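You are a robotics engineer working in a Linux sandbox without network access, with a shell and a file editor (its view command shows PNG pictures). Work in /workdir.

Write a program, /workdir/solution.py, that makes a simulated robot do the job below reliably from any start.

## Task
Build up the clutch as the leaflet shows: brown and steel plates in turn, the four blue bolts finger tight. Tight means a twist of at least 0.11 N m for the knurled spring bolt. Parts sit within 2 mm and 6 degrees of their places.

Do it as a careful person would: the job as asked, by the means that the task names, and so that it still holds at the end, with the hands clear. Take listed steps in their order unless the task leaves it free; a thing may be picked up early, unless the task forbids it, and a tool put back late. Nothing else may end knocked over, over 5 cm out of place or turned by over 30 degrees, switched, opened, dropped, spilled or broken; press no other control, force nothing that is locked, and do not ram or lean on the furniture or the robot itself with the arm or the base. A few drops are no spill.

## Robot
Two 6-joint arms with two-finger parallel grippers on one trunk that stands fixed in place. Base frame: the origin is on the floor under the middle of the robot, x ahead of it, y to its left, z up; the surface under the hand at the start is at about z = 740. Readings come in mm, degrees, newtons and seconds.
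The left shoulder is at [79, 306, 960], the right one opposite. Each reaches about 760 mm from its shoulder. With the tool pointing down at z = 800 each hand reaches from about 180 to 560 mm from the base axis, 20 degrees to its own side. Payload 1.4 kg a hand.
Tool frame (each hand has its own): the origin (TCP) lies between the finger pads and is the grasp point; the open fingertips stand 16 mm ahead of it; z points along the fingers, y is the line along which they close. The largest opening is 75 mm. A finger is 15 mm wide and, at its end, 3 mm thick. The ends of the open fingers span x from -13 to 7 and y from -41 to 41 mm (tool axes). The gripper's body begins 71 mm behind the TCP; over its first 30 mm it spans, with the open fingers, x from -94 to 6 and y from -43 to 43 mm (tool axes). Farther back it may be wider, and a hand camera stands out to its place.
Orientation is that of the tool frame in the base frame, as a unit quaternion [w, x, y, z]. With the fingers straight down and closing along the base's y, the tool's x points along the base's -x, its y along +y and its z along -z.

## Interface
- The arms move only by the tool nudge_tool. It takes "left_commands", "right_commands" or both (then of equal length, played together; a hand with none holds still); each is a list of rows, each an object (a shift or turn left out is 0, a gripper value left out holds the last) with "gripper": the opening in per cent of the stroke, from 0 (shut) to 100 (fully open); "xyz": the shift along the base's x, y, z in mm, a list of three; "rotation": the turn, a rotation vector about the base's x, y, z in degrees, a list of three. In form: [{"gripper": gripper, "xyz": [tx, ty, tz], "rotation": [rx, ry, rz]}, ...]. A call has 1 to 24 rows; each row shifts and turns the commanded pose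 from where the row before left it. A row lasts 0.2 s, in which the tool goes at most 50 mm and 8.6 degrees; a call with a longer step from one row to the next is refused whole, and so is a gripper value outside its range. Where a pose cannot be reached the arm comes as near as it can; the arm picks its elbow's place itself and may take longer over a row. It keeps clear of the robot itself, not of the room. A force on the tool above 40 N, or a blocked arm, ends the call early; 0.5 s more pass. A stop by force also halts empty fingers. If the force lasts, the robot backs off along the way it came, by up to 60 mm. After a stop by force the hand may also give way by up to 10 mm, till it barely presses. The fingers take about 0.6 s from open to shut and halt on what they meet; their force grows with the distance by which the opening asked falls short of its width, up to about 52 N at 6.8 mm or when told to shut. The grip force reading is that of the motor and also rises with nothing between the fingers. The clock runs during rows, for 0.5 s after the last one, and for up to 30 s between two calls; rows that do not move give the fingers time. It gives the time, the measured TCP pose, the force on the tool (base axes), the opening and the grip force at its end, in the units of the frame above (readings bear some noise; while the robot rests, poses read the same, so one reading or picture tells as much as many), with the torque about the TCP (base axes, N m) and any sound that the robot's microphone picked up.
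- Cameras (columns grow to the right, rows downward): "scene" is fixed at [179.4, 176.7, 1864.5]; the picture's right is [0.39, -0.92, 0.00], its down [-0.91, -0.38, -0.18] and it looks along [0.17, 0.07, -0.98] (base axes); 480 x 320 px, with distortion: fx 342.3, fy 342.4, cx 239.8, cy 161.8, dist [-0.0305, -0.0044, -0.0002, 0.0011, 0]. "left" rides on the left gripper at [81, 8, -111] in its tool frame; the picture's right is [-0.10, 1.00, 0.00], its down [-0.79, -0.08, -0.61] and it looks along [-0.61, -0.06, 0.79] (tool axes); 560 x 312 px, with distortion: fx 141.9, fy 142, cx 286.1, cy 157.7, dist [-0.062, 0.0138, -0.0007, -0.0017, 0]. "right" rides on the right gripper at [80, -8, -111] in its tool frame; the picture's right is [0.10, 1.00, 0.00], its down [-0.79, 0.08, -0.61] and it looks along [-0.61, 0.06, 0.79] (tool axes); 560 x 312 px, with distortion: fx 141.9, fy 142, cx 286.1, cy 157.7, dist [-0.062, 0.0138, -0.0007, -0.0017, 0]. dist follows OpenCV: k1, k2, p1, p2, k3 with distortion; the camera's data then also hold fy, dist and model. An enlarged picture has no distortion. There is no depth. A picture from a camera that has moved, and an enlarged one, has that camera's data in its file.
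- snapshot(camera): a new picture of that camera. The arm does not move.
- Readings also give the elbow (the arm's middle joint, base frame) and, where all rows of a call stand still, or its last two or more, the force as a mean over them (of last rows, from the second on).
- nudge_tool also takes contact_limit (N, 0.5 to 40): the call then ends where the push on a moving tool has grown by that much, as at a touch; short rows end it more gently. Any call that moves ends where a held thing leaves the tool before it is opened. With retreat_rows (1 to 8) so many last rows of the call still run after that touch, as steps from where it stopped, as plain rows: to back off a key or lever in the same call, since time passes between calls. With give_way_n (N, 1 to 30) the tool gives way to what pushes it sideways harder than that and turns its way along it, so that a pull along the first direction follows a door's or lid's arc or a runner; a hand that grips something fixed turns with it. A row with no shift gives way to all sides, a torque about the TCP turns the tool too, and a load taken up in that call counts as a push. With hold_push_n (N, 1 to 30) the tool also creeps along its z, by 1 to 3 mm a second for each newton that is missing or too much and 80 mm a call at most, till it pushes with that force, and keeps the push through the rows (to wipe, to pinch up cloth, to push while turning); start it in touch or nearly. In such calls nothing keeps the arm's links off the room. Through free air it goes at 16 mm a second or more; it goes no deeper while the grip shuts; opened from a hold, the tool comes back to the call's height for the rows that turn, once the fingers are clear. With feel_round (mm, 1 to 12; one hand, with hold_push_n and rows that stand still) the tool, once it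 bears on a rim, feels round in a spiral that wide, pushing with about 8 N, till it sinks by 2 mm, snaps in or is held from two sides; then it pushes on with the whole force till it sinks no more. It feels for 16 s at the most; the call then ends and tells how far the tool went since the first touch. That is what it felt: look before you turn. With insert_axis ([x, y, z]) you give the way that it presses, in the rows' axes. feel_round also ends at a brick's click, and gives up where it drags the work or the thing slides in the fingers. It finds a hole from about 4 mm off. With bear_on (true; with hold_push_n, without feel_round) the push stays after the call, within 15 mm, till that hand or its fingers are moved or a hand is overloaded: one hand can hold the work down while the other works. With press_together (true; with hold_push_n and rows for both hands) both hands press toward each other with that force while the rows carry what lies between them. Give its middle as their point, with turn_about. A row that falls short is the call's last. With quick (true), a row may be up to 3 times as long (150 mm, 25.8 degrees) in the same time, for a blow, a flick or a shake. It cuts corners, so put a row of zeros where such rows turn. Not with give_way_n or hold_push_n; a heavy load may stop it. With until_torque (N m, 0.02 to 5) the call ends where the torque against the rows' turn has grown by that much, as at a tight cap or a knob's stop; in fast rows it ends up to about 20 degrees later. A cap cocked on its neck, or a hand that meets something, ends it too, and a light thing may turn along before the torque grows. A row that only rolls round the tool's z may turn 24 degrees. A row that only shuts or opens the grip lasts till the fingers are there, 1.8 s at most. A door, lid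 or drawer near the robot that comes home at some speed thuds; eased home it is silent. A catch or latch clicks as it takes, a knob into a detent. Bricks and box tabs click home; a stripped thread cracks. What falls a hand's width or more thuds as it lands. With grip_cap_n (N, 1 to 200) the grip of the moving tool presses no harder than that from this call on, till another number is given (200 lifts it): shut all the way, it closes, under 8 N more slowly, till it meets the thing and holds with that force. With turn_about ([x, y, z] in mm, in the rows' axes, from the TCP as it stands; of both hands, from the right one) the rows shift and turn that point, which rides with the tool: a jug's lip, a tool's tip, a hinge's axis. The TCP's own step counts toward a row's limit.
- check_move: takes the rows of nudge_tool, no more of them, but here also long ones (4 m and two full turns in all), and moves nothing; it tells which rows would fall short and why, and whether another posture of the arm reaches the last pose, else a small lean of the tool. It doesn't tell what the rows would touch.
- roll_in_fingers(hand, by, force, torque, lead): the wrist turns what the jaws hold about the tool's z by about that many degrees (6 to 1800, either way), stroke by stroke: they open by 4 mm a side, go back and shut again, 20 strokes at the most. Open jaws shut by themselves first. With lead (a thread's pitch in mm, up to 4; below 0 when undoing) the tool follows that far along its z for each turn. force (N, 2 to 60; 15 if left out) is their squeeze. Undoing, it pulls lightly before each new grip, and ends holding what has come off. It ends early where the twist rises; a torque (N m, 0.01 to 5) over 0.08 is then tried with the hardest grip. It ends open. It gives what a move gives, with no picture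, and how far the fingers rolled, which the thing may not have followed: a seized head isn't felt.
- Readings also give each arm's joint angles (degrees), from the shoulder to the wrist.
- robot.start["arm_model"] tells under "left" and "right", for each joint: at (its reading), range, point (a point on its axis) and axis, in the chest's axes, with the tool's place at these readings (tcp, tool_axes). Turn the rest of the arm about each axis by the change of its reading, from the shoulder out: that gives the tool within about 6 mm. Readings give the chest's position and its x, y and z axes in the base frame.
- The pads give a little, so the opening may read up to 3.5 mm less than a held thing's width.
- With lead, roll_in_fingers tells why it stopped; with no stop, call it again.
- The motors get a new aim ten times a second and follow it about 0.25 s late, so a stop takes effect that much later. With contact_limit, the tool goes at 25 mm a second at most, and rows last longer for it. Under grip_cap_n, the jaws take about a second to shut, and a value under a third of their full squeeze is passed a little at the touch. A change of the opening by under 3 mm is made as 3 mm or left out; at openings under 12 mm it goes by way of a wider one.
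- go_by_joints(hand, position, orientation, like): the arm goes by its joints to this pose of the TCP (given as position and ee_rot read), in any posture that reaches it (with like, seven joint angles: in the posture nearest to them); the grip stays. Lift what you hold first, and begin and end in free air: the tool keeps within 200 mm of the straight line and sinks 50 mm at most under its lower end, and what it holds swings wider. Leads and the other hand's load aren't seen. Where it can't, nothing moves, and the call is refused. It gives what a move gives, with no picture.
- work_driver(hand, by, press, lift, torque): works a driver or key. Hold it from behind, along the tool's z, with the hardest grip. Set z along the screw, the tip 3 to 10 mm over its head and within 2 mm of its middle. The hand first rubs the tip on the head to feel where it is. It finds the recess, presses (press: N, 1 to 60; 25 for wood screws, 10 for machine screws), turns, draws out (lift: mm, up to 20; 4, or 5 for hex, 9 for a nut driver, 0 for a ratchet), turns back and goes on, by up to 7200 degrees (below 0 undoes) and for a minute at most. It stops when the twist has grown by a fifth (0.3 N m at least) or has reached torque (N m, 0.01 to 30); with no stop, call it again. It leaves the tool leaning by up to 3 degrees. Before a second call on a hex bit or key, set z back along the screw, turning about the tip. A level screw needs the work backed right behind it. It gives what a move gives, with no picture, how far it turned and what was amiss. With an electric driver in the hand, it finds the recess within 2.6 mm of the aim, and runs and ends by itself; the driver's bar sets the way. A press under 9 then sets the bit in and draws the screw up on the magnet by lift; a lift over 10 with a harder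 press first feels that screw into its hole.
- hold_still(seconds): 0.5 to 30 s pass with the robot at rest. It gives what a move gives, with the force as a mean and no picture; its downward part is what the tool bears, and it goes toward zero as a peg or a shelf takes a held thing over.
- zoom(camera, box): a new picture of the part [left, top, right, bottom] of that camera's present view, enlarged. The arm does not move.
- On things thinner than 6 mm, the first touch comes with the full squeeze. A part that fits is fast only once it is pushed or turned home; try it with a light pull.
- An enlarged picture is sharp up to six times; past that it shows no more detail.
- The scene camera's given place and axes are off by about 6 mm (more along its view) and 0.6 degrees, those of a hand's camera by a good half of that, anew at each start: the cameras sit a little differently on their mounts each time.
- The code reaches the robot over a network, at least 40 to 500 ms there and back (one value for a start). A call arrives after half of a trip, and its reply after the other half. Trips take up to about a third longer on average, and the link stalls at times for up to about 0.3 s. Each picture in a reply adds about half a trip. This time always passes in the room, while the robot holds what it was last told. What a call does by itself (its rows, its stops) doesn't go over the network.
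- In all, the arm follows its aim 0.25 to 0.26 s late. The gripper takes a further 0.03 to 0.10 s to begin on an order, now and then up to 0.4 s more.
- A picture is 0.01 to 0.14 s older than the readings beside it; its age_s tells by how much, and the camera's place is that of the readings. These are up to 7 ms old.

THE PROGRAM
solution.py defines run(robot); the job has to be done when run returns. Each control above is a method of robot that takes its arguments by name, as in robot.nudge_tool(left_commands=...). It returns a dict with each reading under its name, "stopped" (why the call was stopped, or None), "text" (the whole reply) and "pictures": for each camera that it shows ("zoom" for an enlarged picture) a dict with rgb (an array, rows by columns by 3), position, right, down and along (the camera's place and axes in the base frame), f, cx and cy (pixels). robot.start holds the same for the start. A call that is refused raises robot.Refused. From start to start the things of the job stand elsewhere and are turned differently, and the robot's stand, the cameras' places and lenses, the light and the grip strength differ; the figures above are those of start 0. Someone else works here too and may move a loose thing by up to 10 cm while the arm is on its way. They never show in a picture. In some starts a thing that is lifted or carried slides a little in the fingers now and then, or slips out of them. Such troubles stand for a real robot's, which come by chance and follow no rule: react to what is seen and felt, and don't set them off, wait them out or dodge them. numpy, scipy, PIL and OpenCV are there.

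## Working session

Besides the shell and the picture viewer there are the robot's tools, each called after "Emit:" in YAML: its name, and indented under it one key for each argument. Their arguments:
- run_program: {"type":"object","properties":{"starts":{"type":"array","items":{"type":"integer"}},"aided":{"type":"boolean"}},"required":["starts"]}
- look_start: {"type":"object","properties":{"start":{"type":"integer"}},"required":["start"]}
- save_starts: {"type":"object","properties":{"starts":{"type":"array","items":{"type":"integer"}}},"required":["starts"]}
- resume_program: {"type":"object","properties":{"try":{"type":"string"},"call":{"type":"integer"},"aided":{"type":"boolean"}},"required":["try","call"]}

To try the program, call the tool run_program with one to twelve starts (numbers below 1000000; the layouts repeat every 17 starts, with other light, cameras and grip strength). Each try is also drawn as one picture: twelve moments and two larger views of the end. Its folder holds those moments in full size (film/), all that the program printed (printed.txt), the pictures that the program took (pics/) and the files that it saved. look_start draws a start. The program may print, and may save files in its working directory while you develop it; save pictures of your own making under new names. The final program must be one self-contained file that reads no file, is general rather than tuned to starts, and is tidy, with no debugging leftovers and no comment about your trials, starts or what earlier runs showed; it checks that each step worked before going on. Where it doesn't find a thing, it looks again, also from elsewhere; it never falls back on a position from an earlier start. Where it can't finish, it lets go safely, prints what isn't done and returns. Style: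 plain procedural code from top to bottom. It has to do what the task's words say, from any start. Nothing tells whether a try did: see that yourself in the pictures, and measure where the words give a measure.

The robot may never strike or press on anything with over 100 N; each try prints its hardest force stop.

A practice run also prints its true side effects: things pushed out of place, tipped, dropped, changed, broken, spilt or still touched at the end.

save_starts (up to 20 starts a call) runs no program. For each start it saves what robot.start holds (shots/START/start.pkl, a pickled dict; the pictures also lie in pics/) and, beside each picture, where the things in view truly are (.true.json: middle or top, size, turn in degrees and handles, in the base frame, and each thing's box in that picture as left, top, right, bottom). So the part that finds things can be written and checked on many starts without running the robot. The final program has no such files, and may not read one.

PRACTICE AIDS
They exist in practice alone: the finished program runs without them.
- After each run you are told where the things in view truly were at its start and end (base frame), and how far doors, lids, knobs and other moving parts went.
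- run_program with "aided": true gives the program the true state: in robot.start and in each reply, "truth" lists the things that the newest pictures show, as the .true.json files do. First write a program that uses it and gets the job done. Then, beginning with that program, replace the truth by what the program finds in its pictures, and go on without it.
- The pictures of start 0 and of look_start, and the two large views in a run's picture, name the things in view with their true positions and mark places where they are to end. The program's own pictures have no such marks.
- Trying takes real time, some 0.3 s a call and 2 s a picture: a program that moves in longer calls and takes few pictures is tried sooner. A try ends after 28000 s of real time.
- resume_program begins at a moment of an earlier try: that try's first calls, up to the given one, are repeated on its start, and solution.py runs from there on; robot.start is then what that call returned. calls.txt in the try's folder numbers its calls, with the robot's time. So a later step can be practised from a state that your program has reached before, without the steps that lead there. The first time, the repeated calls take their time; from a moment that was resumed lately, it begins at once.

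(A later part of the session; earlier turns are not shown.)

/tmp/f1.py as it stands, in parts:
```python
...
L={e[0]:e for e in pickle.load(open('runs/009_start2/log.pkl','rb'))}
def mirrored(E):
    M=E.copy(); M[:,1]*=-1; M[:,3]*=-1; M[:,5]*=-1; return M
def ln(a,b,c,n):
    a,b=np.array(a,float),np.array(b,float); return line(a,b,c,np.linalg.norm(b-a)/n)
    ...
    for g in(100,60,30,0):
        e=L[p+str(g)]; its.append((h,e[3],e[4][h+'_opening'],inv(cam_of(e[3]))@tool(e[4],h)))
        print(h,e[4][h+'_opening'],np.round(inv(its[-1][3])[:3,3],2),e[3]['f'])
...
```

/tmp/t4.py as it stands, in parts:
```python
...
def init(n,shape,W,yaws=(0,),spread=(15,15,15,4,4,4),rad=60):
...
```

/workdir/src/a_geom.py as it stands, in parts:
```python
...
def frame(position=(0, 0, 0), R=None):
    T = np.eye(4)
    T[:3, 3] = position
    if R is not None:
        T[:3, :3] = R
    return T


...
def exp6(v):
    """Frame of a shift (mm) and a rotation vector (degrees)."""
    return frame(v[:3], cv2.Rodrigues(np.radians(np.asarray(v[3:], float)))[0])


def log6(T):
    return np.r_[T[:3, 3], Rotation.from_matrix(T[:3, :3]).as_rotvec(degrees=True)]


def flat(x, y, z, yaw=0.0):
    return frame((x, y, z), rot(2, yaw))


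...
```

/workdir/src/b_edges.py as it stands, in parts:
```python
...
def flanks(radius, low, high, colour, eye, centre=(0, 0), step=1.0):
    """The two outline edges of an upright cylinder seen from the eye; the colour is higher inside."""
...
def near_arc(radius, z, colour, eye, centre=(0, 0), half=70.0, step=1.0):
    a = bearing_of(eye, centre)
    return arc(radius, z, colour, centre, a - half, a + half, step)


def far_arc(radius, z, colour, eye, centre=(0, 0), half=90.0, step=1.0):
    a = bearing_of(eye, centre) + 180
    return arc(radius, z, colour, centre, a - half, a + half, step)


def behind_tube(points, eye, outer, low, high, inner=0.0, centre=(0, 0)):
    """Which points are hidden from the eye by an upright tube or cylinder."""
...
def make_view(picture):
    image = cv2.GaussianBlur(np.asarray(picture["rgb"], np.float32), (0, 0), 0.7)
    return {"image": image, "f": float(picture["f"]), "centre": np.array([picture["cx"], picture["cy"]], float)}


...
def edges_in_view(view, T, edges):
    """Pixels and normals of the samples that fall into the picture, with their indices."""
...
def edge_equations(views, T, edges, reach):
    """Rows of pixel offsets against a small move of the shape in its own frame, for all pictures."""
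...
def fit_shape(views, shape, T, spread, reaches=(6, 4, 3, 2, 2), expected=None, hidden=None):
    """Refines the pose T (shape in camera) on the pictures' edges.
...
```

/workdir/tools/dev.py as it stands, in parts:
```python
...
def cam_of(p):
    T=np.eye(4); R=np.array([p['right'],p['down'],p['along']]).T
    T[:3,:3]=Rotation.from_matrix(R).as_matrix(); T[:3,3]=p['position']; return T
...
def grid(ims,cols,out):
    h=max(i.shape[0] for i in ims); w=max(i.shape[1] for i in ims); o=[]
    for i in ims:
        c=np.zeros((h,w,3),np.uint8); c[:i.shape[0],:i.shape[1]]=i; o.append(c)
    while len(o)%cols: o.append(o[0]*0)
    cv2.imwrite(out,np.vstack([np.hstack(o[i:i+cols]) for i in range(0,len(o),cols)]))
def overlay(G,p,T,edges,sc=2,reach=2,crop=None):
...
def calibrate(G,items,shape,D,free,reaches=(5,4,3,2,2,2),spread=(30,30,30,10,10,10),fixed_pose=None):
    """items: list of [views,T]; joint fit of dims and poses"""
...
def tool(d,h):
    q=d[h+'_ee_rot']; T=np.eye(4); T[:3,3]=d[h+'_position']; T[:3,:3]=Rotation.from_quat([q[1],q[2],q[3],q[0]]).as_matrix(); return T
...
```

View /tmp/a.png

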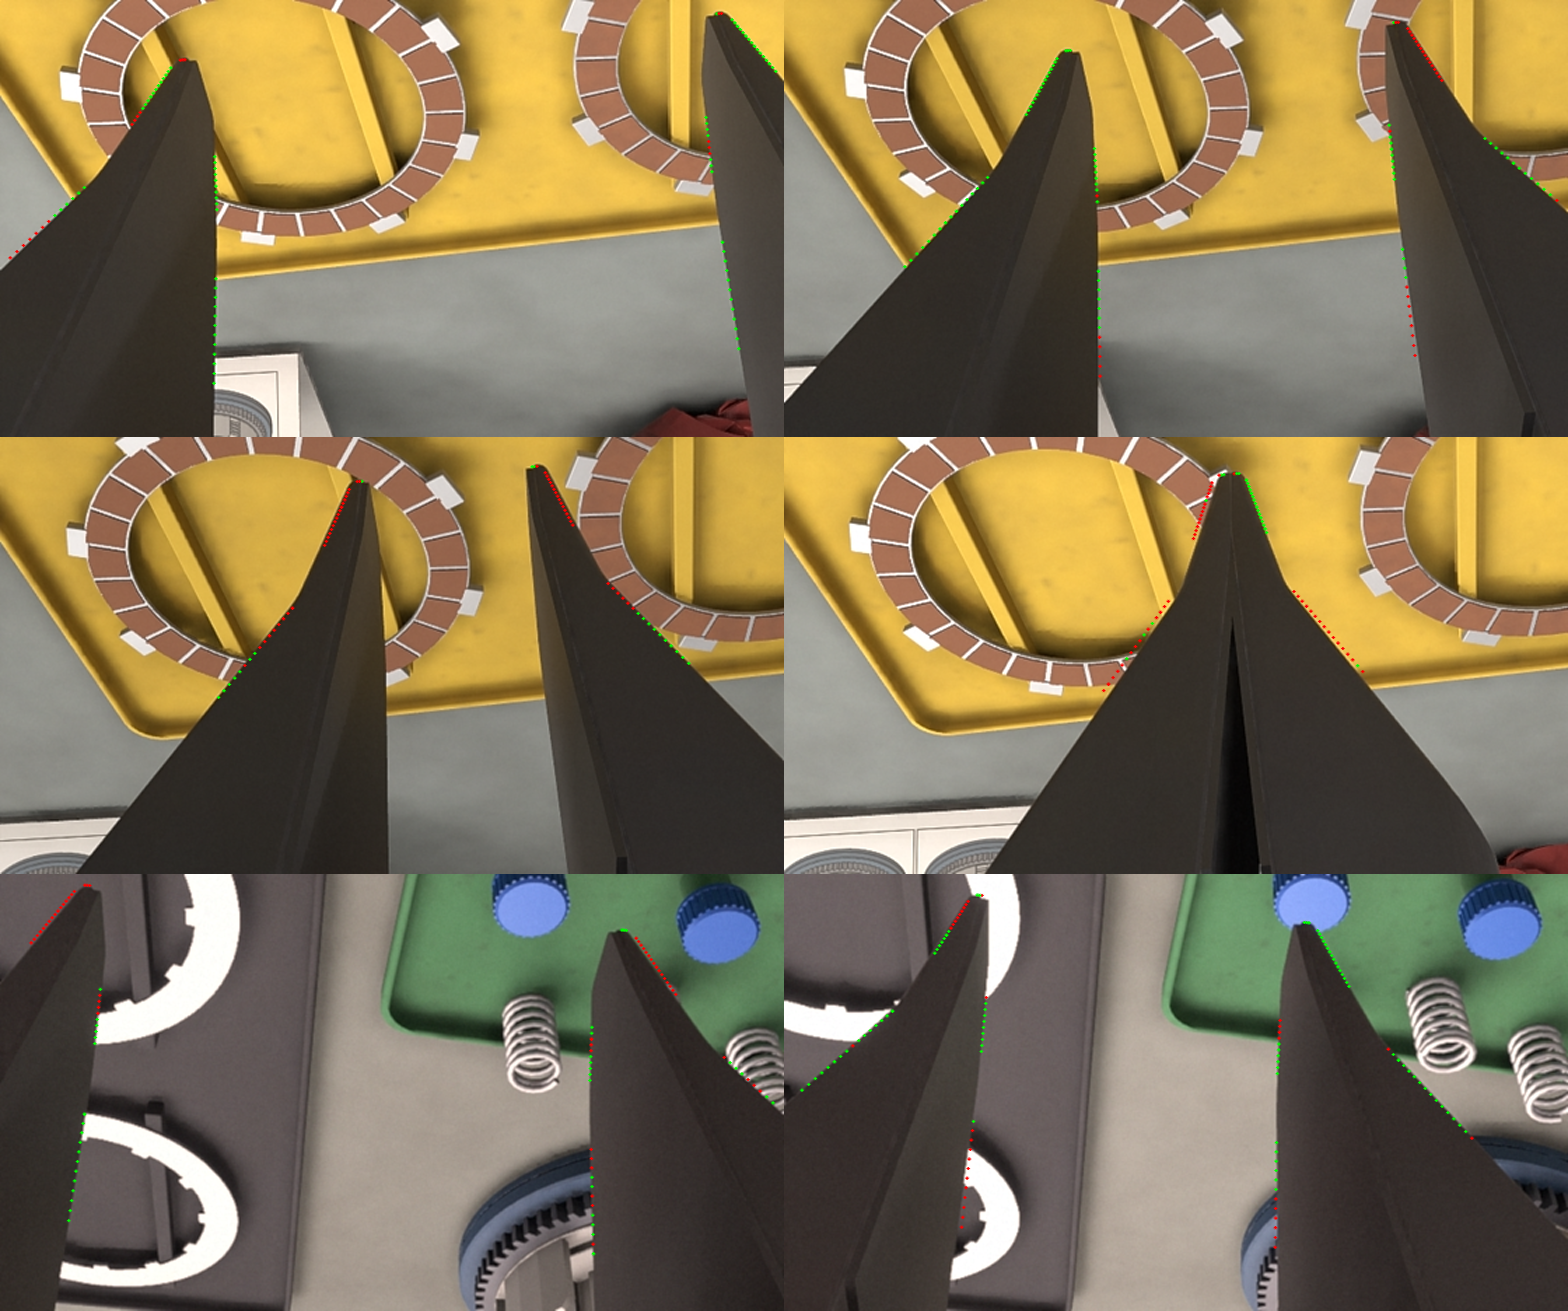

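```bash
cd /workdir; cat > /tmp/f2.py <<'E'
exec(open('/tmp/f1.py').read().split("D=dict")[0])
D=dict(t0=2.3,t1=4.9,t2=7.4,t3=14.3,X0=5.5,X1=5.5,X2=5.5,X3=5.5,x0=-5,x1=-10,x2=-16,x3=-30)
def fing(o,D):
    y=o/2; X=6.3
    out=[ln((X,y+.8,16),(X,y+1.6,16),-LIGHT,5),
       ln((D['X0'],y+D['t0'],14.5),(D['X1'],y+D['t1'],0),-LIGHT,16),
       ln((D['X2'],y+D['t2'],-12),(D['X3'],y+D['t3'],-28),-LIGHT,16)]
    if o>40: out+=[ln((D['x1'],y,9),(D['x0'],y,15),-LIGHT,10),ln((D['x3'],y,-14),(D['x2'],y,0),-LIGHT,12)]
    E=np.vstack(out); E[:,6:]*=-1
    return np.vstack([E,mirrored(E)])
its=[]
for h,p in(('left','FL'),('right','FR')):
    Ms=[inv(cam_of(L[p+str(g)][3]))@tool(L[p+str(g)][4],h) for g in(100,60,30,0)]
    M=Ms[0]@exp6(np.mean([log6(inv(Ms[0])@m) for m in Ms],0))
    for g in(100,60,30):
        e=L[p+str(g)]; its.append([h,e[3],e[4][h+'_opening'],M,0.])
off={'left':exp6([-1.5,2.3,-1.,0,0,0]),'right':exp6([-2.5,-1.1,-1.5,0,0,0])}
for h in off: off[h]=off[h]@frame((0,0,0))
free=list(D); D0=dict(D); N=12+len(free)+len(its)
for reach in(16,14,12,10,8,6,4,3,3,3,3,2,2,2,2,2):
    J=[];r=[];w=[]
    for ii,(h,p,o,T,do) in enumerate(its):
        v=make_view(p); T=T@off[h]; E=fing(o+do,D); keep,px,n=edges_in_view(v,T,E); rows,of,st=edge_equations([v],T,E,reach)
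        j=np.zeros((len(keep),N)); k0=0 if h=='left' else 6; j[:,k0:k0+6]=rows
        for i,k in enumerate(free): j[:,12+i]=(rows[:,:3]*((fing(o+do,{**D,k:D[k]+1e-3})-E)[keep,:3]/1e-3)).sum(1)
        j[:,12+len(free)+ii]=(rows[:,:3]*((fing(o+do+1e-3,D)-E)[keep,:3]/1e-3)).sum(1)
        J.append(j); r.append(of); w.append(np.minimum(st/.05,1)*np.maximum(0,1-(of/max(2,reach))**2)**2)
    J=np.vstack(J); r=np.concatenate(r); w=np.concatenate(w)
    sd=np.r_[[5,5,5,.4,.4,.4]*2,[2]*len(free),[.1,.3,.3]*2]; cur=np.r_[log6(off['left']),log6(off['right']),[D[k]-D0[k] for k in free],[i[4] for i in its]]
    x=np.linalg.solve(J.T@(J*w[:,None])+np.diag(1/sd**2),J.T@(w*r)-cur/sd**2)
    off['left']=off['left']@exp6(x[:6]); off['right']=off['right']@exp6(x[6:12])
    for k,d in zip(free,x[12:]): D[k]+=d
    for it,d in zip(its,x[12+len(free):]): it[4]+=d
print(reach,round((abs(r)<1).mean(),2),r[abs(r)<1.5].std(),np.round(log6(off['left']),2),np.round(log6(off['right']),2),{k:round(float(v),2) for k,v in D.items()},np.round([i[4] for i in its],2))
grid([overlay(G,p,T@off[h],fing(o+do,D),1.2) for h,p,o,T,do in its[:6]],2,'/tmp/a.png')
E
python3 /tmp/f2.py
```

```text
2 0.89 0.3856167987274953 [ 0.62  2.35 -1.9  -0.13  0.29 -0.14] [-1.39 -1.15 -1.01  0.19 -0.39 -0.08] {'t0': 2.56, 't1': 5.4, 't2': 7.34, 't3': 13.84, 'X0': 6.92, 'X1': 6.46, 'X2': 6.85, 'X3': 7.06, 'x0': -5.85, 'x1': -11.23, 'x2': -18.52, 'x3': -27.29} [-0.03  0.15  0.32 -0.01  0.11  0.25]
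```

View /tmp/a.png

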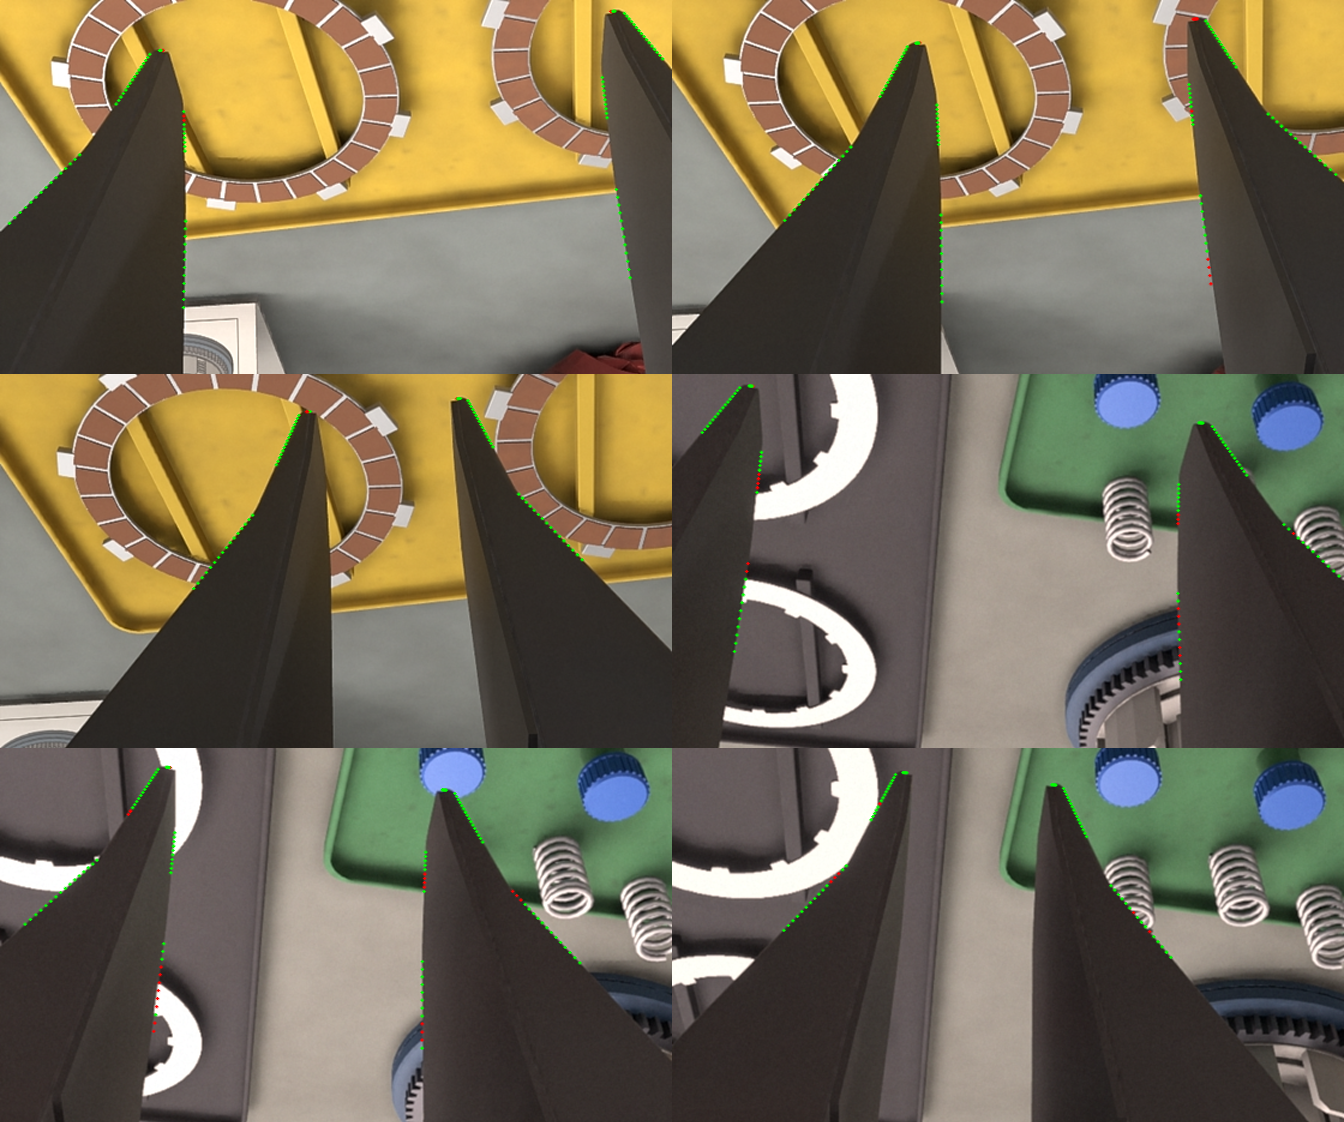

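```bash
cd /workdir
cat > /tmp/g1.py <<'E'
exec(open('/tmp/t4.py').read().split("if __name__")[0])
GOLD=np.array([1.,-.3,-.7])
D=dict(wi=6.4,bi=6.4,wz=12.5,pz=13,sr=6,st=4.5,sz=25,rt=3,rr=4,rz=40,hr=7.5,hz=19,br=10,bt=8.7,bz=32,bl=20,bx=44,tr=5.5,bc=1.2)
def sh(E,p): E=E.copy(); E[:,:3]+=p; return E
def tray(eye,D=D,parts=(0,1,2,3,4)):
    o=[]
    def at(p,f): p=np.array(p,float); o.append(sh(f(eye-p),p))
    at((0,-78,D['wz']),lambda e:np.vstack([far_arc(13,0,NOT_GREEN,e),near_arc(13,0,LIGHT,e,half=85),near_arc(D['wi'],0,-NOT_GREEN,e,half=85)]))
    at((0,-26,13),lambda e:np.vstack([far_arc(13,0,GOLD,e),near_arc(13,-2,GOLD,e,half=80),near_arc(D['bi'],0,-GOLD,e,half=85)]))
    def pusher(e):
        E=np.vstack([far_arc(13,0,NOT_GREEN,e),near_arc(13,-2,NOT_GREEN,e,half=80)]); h=D['sz']-D['pz']
        return np.vstack([E[~behind_tube(E[:,:3],e,6.8,0,12.5)],arc(D['st'],h,ANY,step=.8),flanks(D['sr'],2,9,ANY,e)])
    at((0,26,D['pz']),pusher)
    at((0,78,0),lambda e:np.vstack([near_arc(D['rt'],D['rz'],LIGHT,e,half=90,step=.5),far_arc(4,D['rz']-1,NOT_GREEN,e,step=.5),flanks(D['rr'],22,38,NOT_GREEN,e),near_arc(D['hr'],D['hz'],LIGHT,e),flanks(D['hr'],7,17,ANY,e)]))
    for y in(-78,-26,26,78):
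        at((D['bx'],y,0),lambda e:np.vstack([near_arc(D['bt'],D['bz'],LIGHT,e,half=80),far_arc(D['bt']+.3,D['bz'],BLUE,e,half=60),near_arc(D['br'],D['bl'],BLUE,e,half=80),flanks(D['br'],22,29,BLUE,e),flanks(D['tr'],5,8,ANY,e)]))
    return np.vstack(o)
its=[]
for k in range(14,20):
    ns=['G_%d%s'%(k,s) for s in('','a','b')]
    it=init(ns[0],tray,flat(261,295,740,-7),yaws=(-3,0,3),rad=100); it[0]=[make_view(L[n][3]) for n in ns]
    f=fit_shape(it[0],tray,it[1],(15,15,15,4,4,4),(12,9,6,5,4)); it[1]=f[0]; print(round(f[1],2),np.round(log6(cam_of(L[ns[0]][3])@it[1]),1)); its.append(it)
for r in((8,6,5,4),(4,3,3,2,2),(2,2,2)): calibrate(G,its,tray,D,[k for k in D if k!='bc'],r)
pickle.dump((D,[(i[2],i[1]) for i in its]),open('/tmp/g1.pkl','wb'))
grid([overlay(G,L[it[2]+s][3],it[1],tray(inv(it[1])[:3,3]),1.5) for it,s in((its[1],'a'),(its[2],''),(its[2],'b'),(its[4],'a'),(its[5],'a'),(its[0],''))],2,'/tmp/a.png')
E
python3 /tmp/g1.py
```

```text
0.69 [259.5 289.4 742.8  -0.5   5.3  -6. ]
0.5 [261.6 292.  736.7  -0.1   6.3  -6. ]
0.46 [254.1 286.2 735.3  -1.4   7.2  -6.2]
0.52 [259.1 289.8 745.   -0.1   4.1  -5.8]
0.45 [262.2 291.6 736.9   0.2   4.2  -6.1]
0.47 [254.2 286.  737.6  -1.4   7.2  -6.3]
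inl 0.75 rms 0.66 wi=6.33(0.02) bi=6.42(0.01) wz=12.07(0.02) pz=12.28(0.02) sr=5.72(0.01) st=4.34(0.01) sz=24.73(0.02) rt=4.04(0.02) rr=4.03(0.01) rz=39.27(0.03) hr=7.89(0.01) hz=17.42(0.04) br=9.93(0.01) bt=8.87(0.01) bz=29.18(0.02) bl=18.40(0.02) bx=43.91(0.01) tr=6.73(0.01)
inl 0.78 rms 0.58 wi=6.30(0.02) bi=6.35(0.01) wz=12.23(0.02) pz=12.53(0.02) sr=5.77(0.02) st=4.30(0.01) sz=25.00(0.03) rt=4.25(0.02) rr=4.05(0.01) rz=39.52(0.04) hr=7.95(0.01) hz=17.80(0.04) br=9.92(0.01) bt=8.80(0.01) bz=29.17(0.02) bl=18.38(0.03) bx=43.93(0.01) tr=6.85(0.01)
inl 0.77 rms 0.56 wi=6.28(0.02) bi=6.33(0.01) wz=12.27(0.02) pz=12.59(0.02) sr=5.77(0.01) st=4.30(0.01) sz=25.06(0.03) rt=4.29(0.02) rr=4.05(0.01) rz=39.66(0.04) hr=7.96(0.01) hz=17.86(0.04) br=9.93(0.01) bt=8.79(0.01) bz=29.16(0.02) bl=18.37(0.03) bx=43.95(0.01) tr=6.88(0.01)
```

View /tmp/a.png

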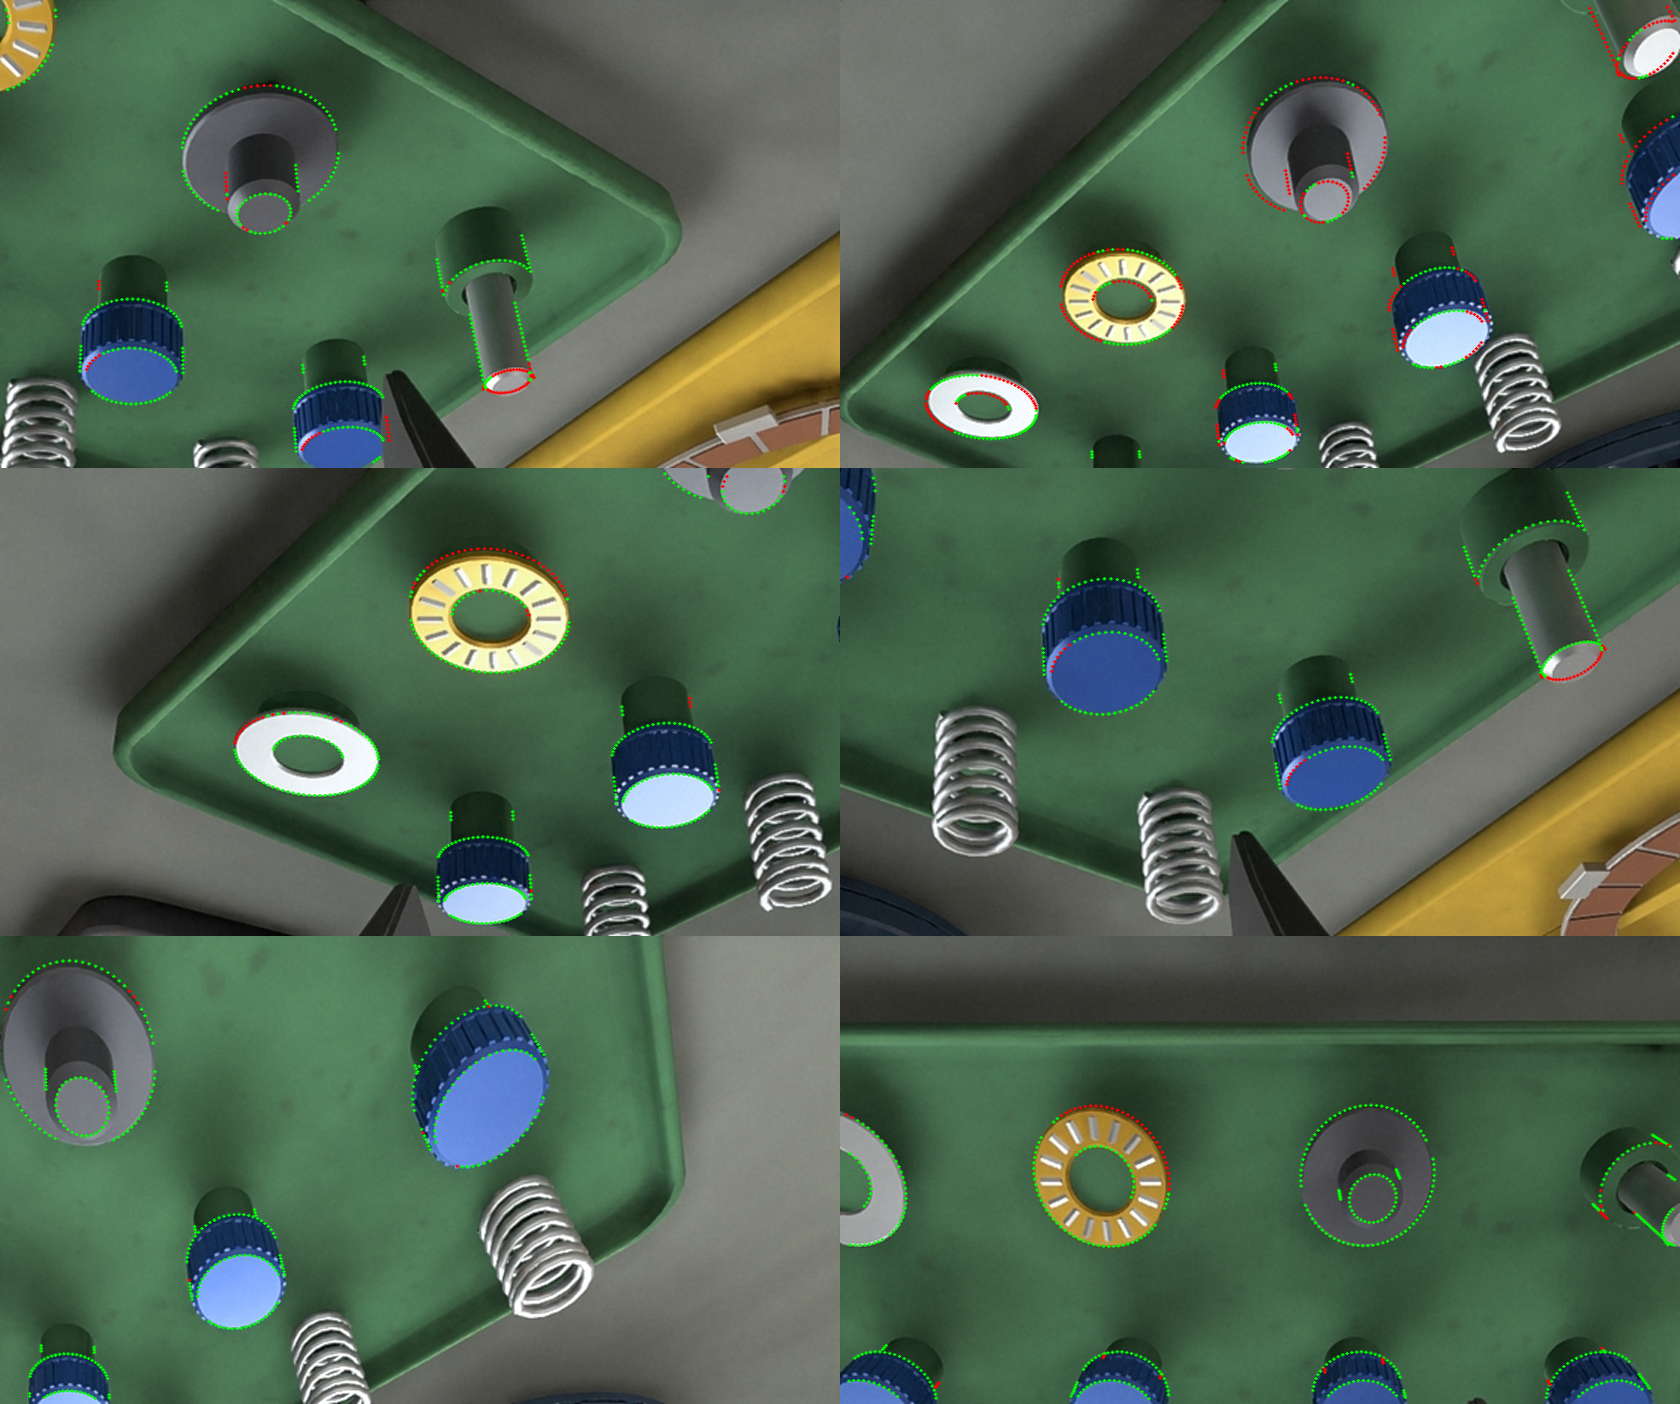

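```bash
cd /workdir/runs/008_start0; python3 - <<'E'
import cv2,numpy as np
o=[]
for n,(x,y) in(('G_18a',(90,210)),('G_18',(140,218)),('G_19b',(443,180)),('G_19a',(358,207)),('G_19',(398,188))):
    i=cv2.imread(n+'.png')[y-62:y+62,x-42:x+42]; o.append(cv2.resize(i,None,fx=4,fy=4,interpolation=cv2.INTER_CUBIC)[::-1,::-1])
cv2.imwrite('/tmp/a.png',np.hstack(o))
E
```

```text
(no output)
```

View /tmp/a.png

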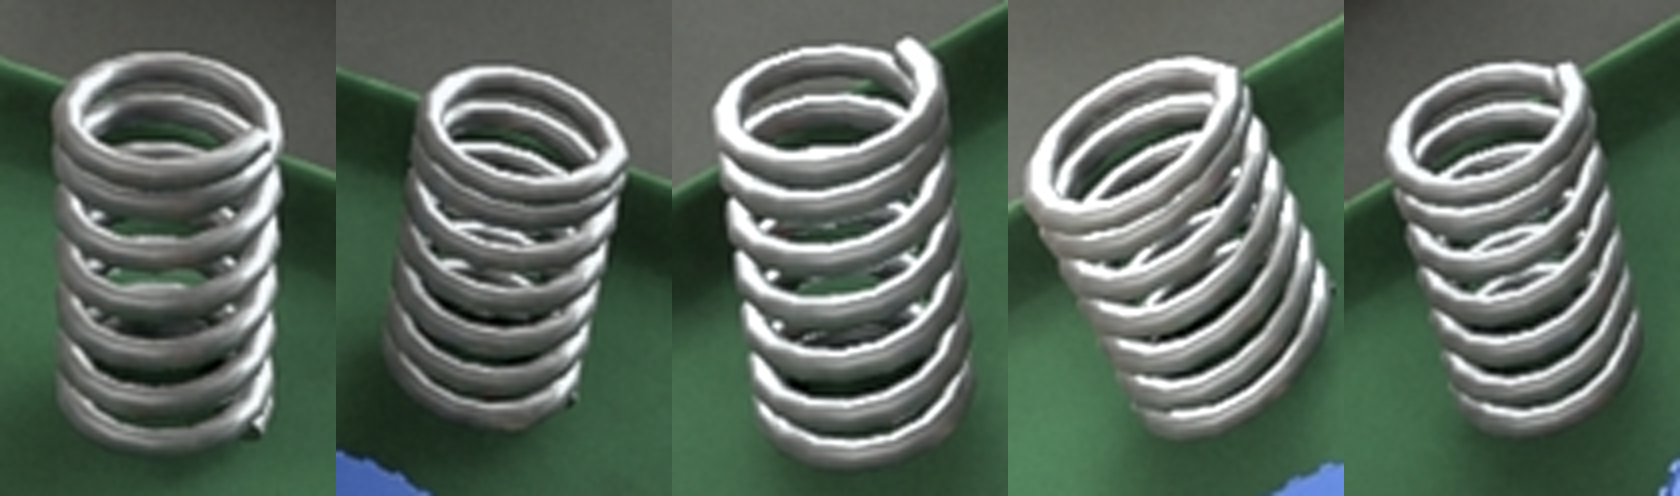

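```bash
cd /workdir; cat > /tmp/g2.py <<'E'
exec(open('/tmp/t4.py').read().split("if __name__")[0])
DS=dict(r=7.5,w=1.0,h=28)
def spring(eye,D=DS):
    a=np.radians(np.arange(5,2160,10.)); rise=D['h']/(12*np.pi)
    wire=np.c_[D['r']*np.cos(a),D['r']*np.sin(a),15-D['h']/2+rise*a]
    tangent=np.c_[-np.sin(a),np.cos(a),np.full(len(a),rise/7.5)]
    sight=wire-eye; far=np.linalg.norm(sight,axis=1); sight/=far[:,None]
    left=np.cross(tangent,sight); size=np.linalg.norm(left,axis=1); left/=size[:,None]
    apart=np.abs(a[:,None]-a)>1.2; out=[]
    for side in(1,-1):
        p=wire-side*D['w']*left; q=wire-side*1.2*left-eye; q/=np.linalg.norm(q,axis=1)[:,None]
        gap=np.sqrt(np.maximum(0,1-(q@sight.T)**2))*far
        clear=~((gap<1.25)&apart).any(1)&(size>.5)
        out.append(np.c_[p,side*tangent,np.tile(LIGHT,(len(a),1))][clear])
    return np.vstack(out)
its=[]
D,tp=pickle.load(open('/tmp/g1.pkl','rb')); tp=dict(tp)
for n,y in(('G_18a',26),('G_18',-26),('G_18',26),('G_19b',-26),('G_19a',78),('G_19',26),('G_18b',-78),('G_18a',78)):
    v=make_view(L[n][3]); c=[]
    for yaw in range(0,360,45):
        T=tp[n[:4]]@flat(88,y,4,yaw); f=fit_shape([v],spring,T,(2,2,1,1,1,20),(6,4,3,2,2)); c.append((f[1],yaw,f[0],f[2]))
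    b=max(c,key=lambda a:a[0]); print([round(i[0],2) for i in c],b[3],np.round(log6(inv(tp[n[:4]])@b[2]),1)); its.append([[v],b[2],n])
calibrate(G,its,spring,DS,list(DS),(3,2,2,2),spread=(1,1,1,1,1,10))
grid([overlay(G,L[it[2]][3],it[1],spring(inv(it[1])[:3,3]),3)[350:,:1000] for it in(its[0],its[1])],2,'/tmp/a.png')
E
python3 /tmp/g2.py
```

```text
[0.45, 0.49, 0.48, 0.47, 0.5, 0.49, 0.44, 0.39] 109 [  89.9   27.2    3.4   -0.7    0.  -176.7]
[0.47, 0.52, 0.56, 0.56, 0.36, 0.51, 0.45, 0.5] 109 [ 91.2 -25.1   2.7  -0.9  -0.9 142.1]
[0.5, 0.52, 0.53, 0.51, 0.54, 0.5, 0.49, 0.53] 113 [  90.3   27.5    3.6   -0.8   -0.1 -177.9]
[0.45, 0.41, 0.45, 0.44, 0.21, 0.48, 0.44, 0.43] 89 [  88.4  -26.8    2.1   -1.8    1.4 -124.8]
[0.43, 0.48, 0.51, 0.5, 0.55, 0.44, 0.46, 0.49] 101 [  90.6   78.2    3.2    0.4    0.3 -175.5]
[0.41, 0.39, 0.41, 0.45, 0.47, 0.38, 0.39, 0.4] 88 [  90.8   25.     3.2    0.4   -0.1 -175.6]
[0.42, 0.44, 0.45, 0.48, 0.52, 0.43, 0.45, 0.45] 97 [  90.4  -78.4    3.1   -0.5    1.  -175.1]
[0.55, 0.58, 0.54, 0.56, 0.51, 0.4, 0.55, 0.57] 118 [89.1 79.1  3.1  0.1 -1.3 49.8]
inl 0.63 rms 0.63 r=7.50(0.01) w=0.79(0.01) h=27.36(0.05)
```

View /tmp/a.png

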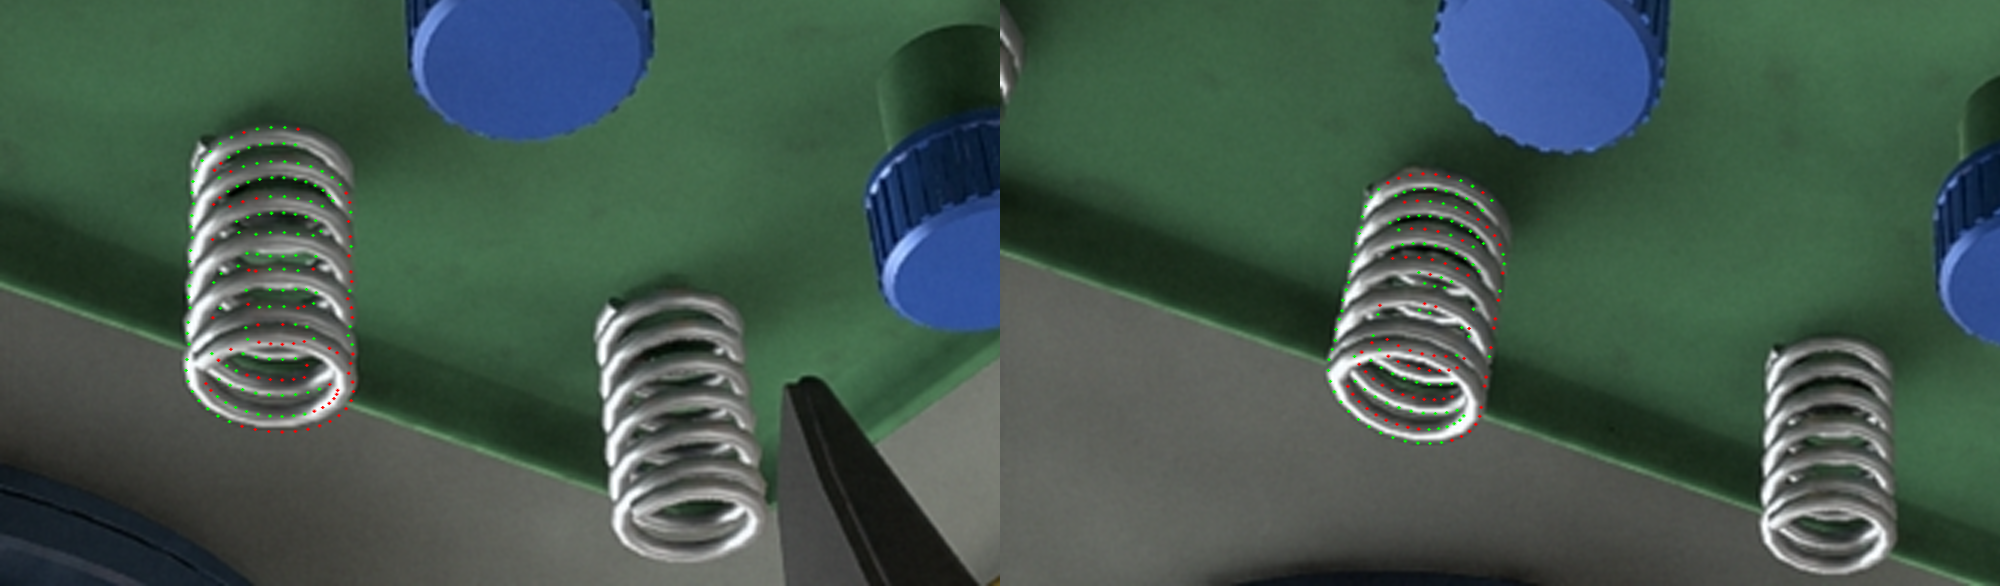

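```bash
cd /workdir; sed -e 's/^DS=.*/DS=dict(r=7.5,w=1.0,a=1.0,b=2.4,c=5.0,d=7.5)/' -e "s/; rise=D\['h'\]\/(12\*np.pi)/; rise=.75; kn=np.array([D['a'],D['b'],D['c'],D['d']])/" -e "s/15-D\['h'\]\/2+rise\*a/np.interp(a\/2\/np.pi,[0,.5,1,1.5,4.5,5,5.5,6],np.r_[kn,30-kn[::-1]])/" -e 's/range(0,360,45)/(-150,-120,-90,-60,-30)/' -e 's/flat(88,y,4,yaw)/flat(89,y,4,yaw)/' /tmp/g2.py > /tmp/g3.py; python3 /tmp/g3.py
```

```text
[0.47, 0.33, 0.31, 0.3, 0.37] 96 [  91.1   27.7    3.3    1.     0.1 -146.5]
[0.51, 0.31, 0.33, 0.34, 0.42] 91 [  92.5  -25.1    2.5    0.9   -0.4 -142.2]
[0.51, 0.31, 0.29, 0.43, 0.44] 103 [  91.2   27.8    3.9    0.9    0.  -149.4]
[0.27, 0.35, 0.36, 0.33, 0.4] 87 [ 89.6 -27.5   2.3  -0.7  -0.5 -21.1]
[0.49, 0.55, 0.37, 0.4, 0.42] 90 [  92.9   78.1    2.2    0.9   -1.4 -110.3]
[0.29, 0.33, 0.27, 0.31, 0.43] 90 [ 88.9  25.6   2.8  -0.    0.1 -23.5]
[0.53, 0.54, 0.33, 0.34, 0.36] 100 [  92.5  -79.1    2.4    0.7   -0.6 -111.3]
[0.46, 0.33, 0.38, 0.34, 0.35] 91 [  90.9   80.7    3.3   -0.6    0.  -146.2]
inl 0.60 rms 0.65 r=7.51(0.01) w=0.76(0.01) a=1.25(0.05) b=3.44(0.04) c=5.52(0.03) d=7.83(0.02)
```

View /tmp/a.png

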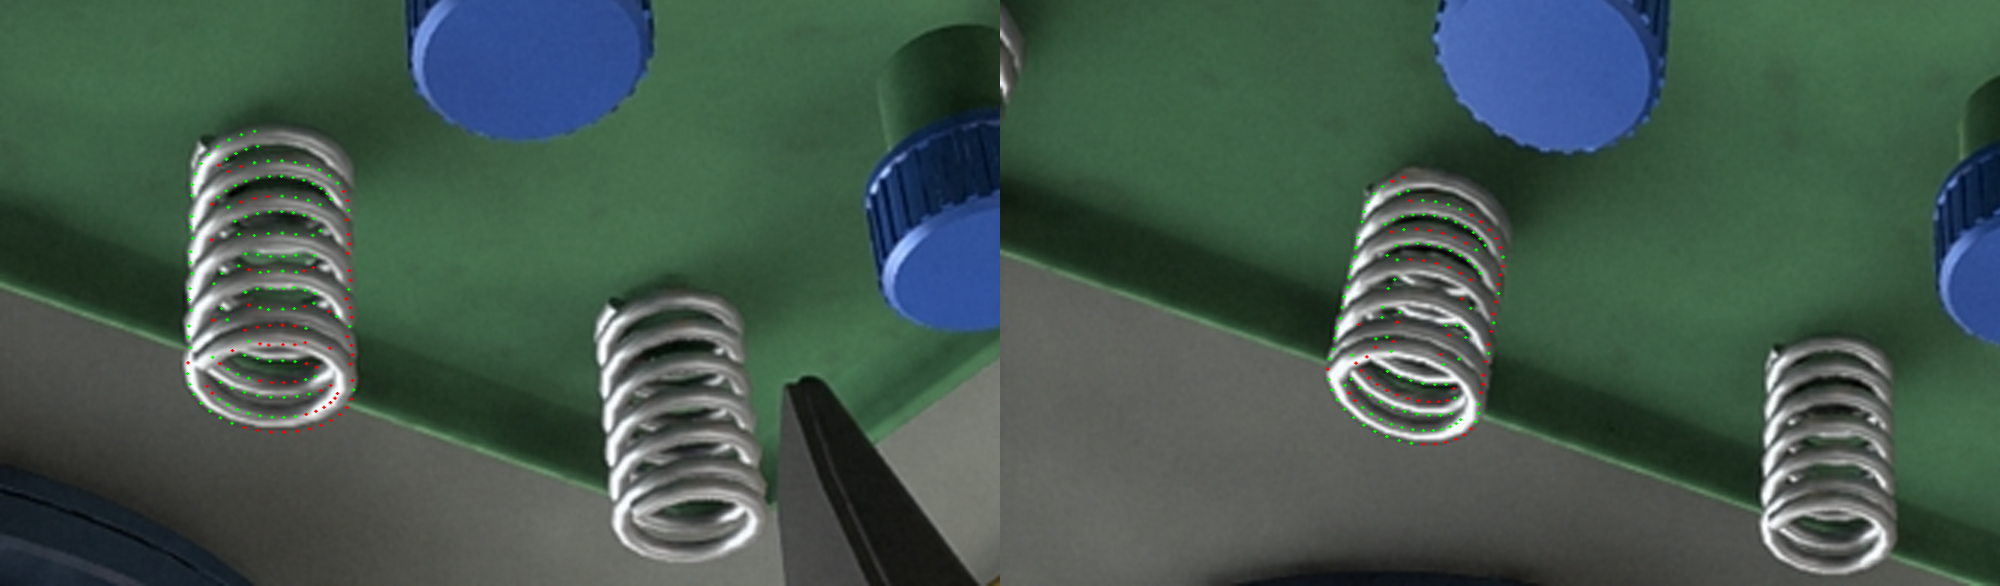

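```bash
cd /workdir; sed -e 's/2160/2520/; s/12\*np.pi/14*np.pi/; s/range(0,360,45)/(-180,-135,-90,-45,0)/; s/flat(88,y,4,yaw)/flat(89,y,4,yaw)/' /tmp/g2.py > /tmp/g3.py; python3 /tmp/g3.py
```

```text
[0.28, 0.35, 0.44, 0.44, 0.38] 68 [ 87.7  26.    4.9  -0.1  -0.4 -48.8]
[0.48, 0.38, 0.46, 0.42, 0.35] 88 [  88.4  -25.6    3.8   -2.3   -0.  -178.8]
[0.39, 0.42, 0.43, 0.45, 0.4] 71 [ 88.   26.2   5.   -0.3  -0.  -49.5]
[0.44, 0.43, 0.46, 0.3, 0.39] 78 [ 89.  -26.7   4.4   0.3  -0.4 -91.8]
[0.43, 0.42, 0.48, 0.47, 0.36] 75 [ 88.6  77.8   4.3  -1.2   0.4 -91.2]
[0.42, 0.47, 0.45, 0.45, 0.35] 77 [  88.5   25.7    4.3   -0.2    0.7 -136.3]
[0.4, 0.44, 0.53, 0.44, 0.35] 87 [ 89.2 -78.2   3.7  -0.5   1.2 -88.8]
[0.3, 0.38, 0.38, 0.41, 0.37] 73 [ 87.6  78.    4.6  -1.    0.7 -47.7]
inl 0.56 rms 0.66 r=7.45(0.01) w=0.77(0.01) h=29.79(0.06)
```

View /tmp/a.png

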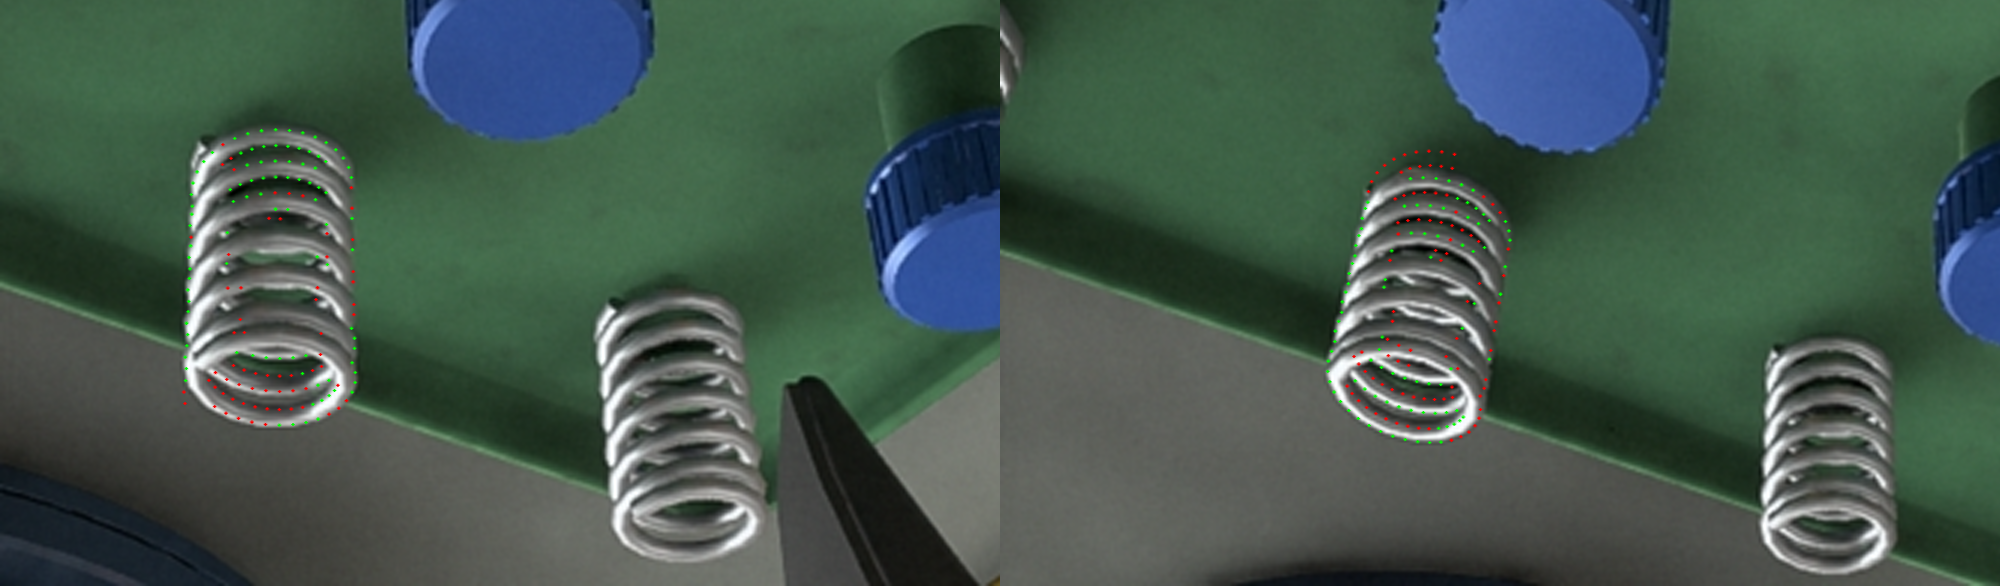

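```bash
cd /workdir; sed -e 's/2160/2520/; s/^DS=.*/DS=dict(r=7.5,w=.95,a=1.0,b=1.5,c=3.7,d=6,A=29,B=28.5,C=26.3,E=24)/' -e "s/; rise=D\['h'\]\/(12\*np.pi)/; rise=.7; kn=np.array([D[k] for k in 'abcdECBA'])/" -e "s/15-D\['h'\]\/2+rise\*a/np.interp(a\/2\/np.pi,[0,.5,1,1.5,5.5,6,6.5,7],kn)/" -e 's/range(0,360,45)/(-120,-105,-90,-75,-60)/; s/flat(88,y,4,yaw)/flat(88,y,4,yaw)/; s/(2,2,1,1,1,20)/(2,2,1,1,1,5)/; s/gap<1.25/gap<1.0/; s/(3,2,2,2),spread=(1,1,1,1,1,10)/(4,3,3,3,2,2,2),spread=(1,1,.1,1,1,3)/' /tmp/g2.py > /tmp/g3.py; python3 /tmp/g3.py
```

```text
[0.54, 0.54, 0.56, 0.56, 0.54] 136 [ 89.3  26.9   3.   -0.6   0.5 -74.7]
[0.58, 0.58, 0.61, 0.58, 0.57] 132 [ 90.  -25.5   3.   -0.1   0.1 -89.7]
[0.57, 0.63, 0.61, 0.63, 0.59] 150 [ 90.2  27.3   2.9  -0.3   0.4 -74.7]
[0.49, 0.51, 0.48, 0.49, 0.48] 133 [  90.2  -27.8    2.3   -0.6    0.5 -104.5]
[0.6, 0.59, 0.61, 0.58, 0.61] 143 [ 89.7  78.1   3.    0.3  -0.2 -89.7]
[0.51, 0.51, 0.52, 0.52, 0.52] 118 [ 89.9  25.1   2.9  -0.4  -0.1 -89.6]
[0.53, 0.54, 0.52, 0.54, 0.53] 117 [  89.4  -78.4    2.7   -0.4    0.3 -104.6]
[0.55, 0.57, 0.59, 0.61, 0.57] 152 [ 90.   79.9   2.8   0.4   0.1 -74.6]
inl 0.80 rms 0.58 r=7.44(0.01) w=0.62(0.00) a=0.03(0.19) b=2.11(0.15) c=3.53(0.15) d=5.78(0.14) A=29.28(0.14) B=27.86(0.13) C=26.54(0.13) E=24.42(0.13)
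```

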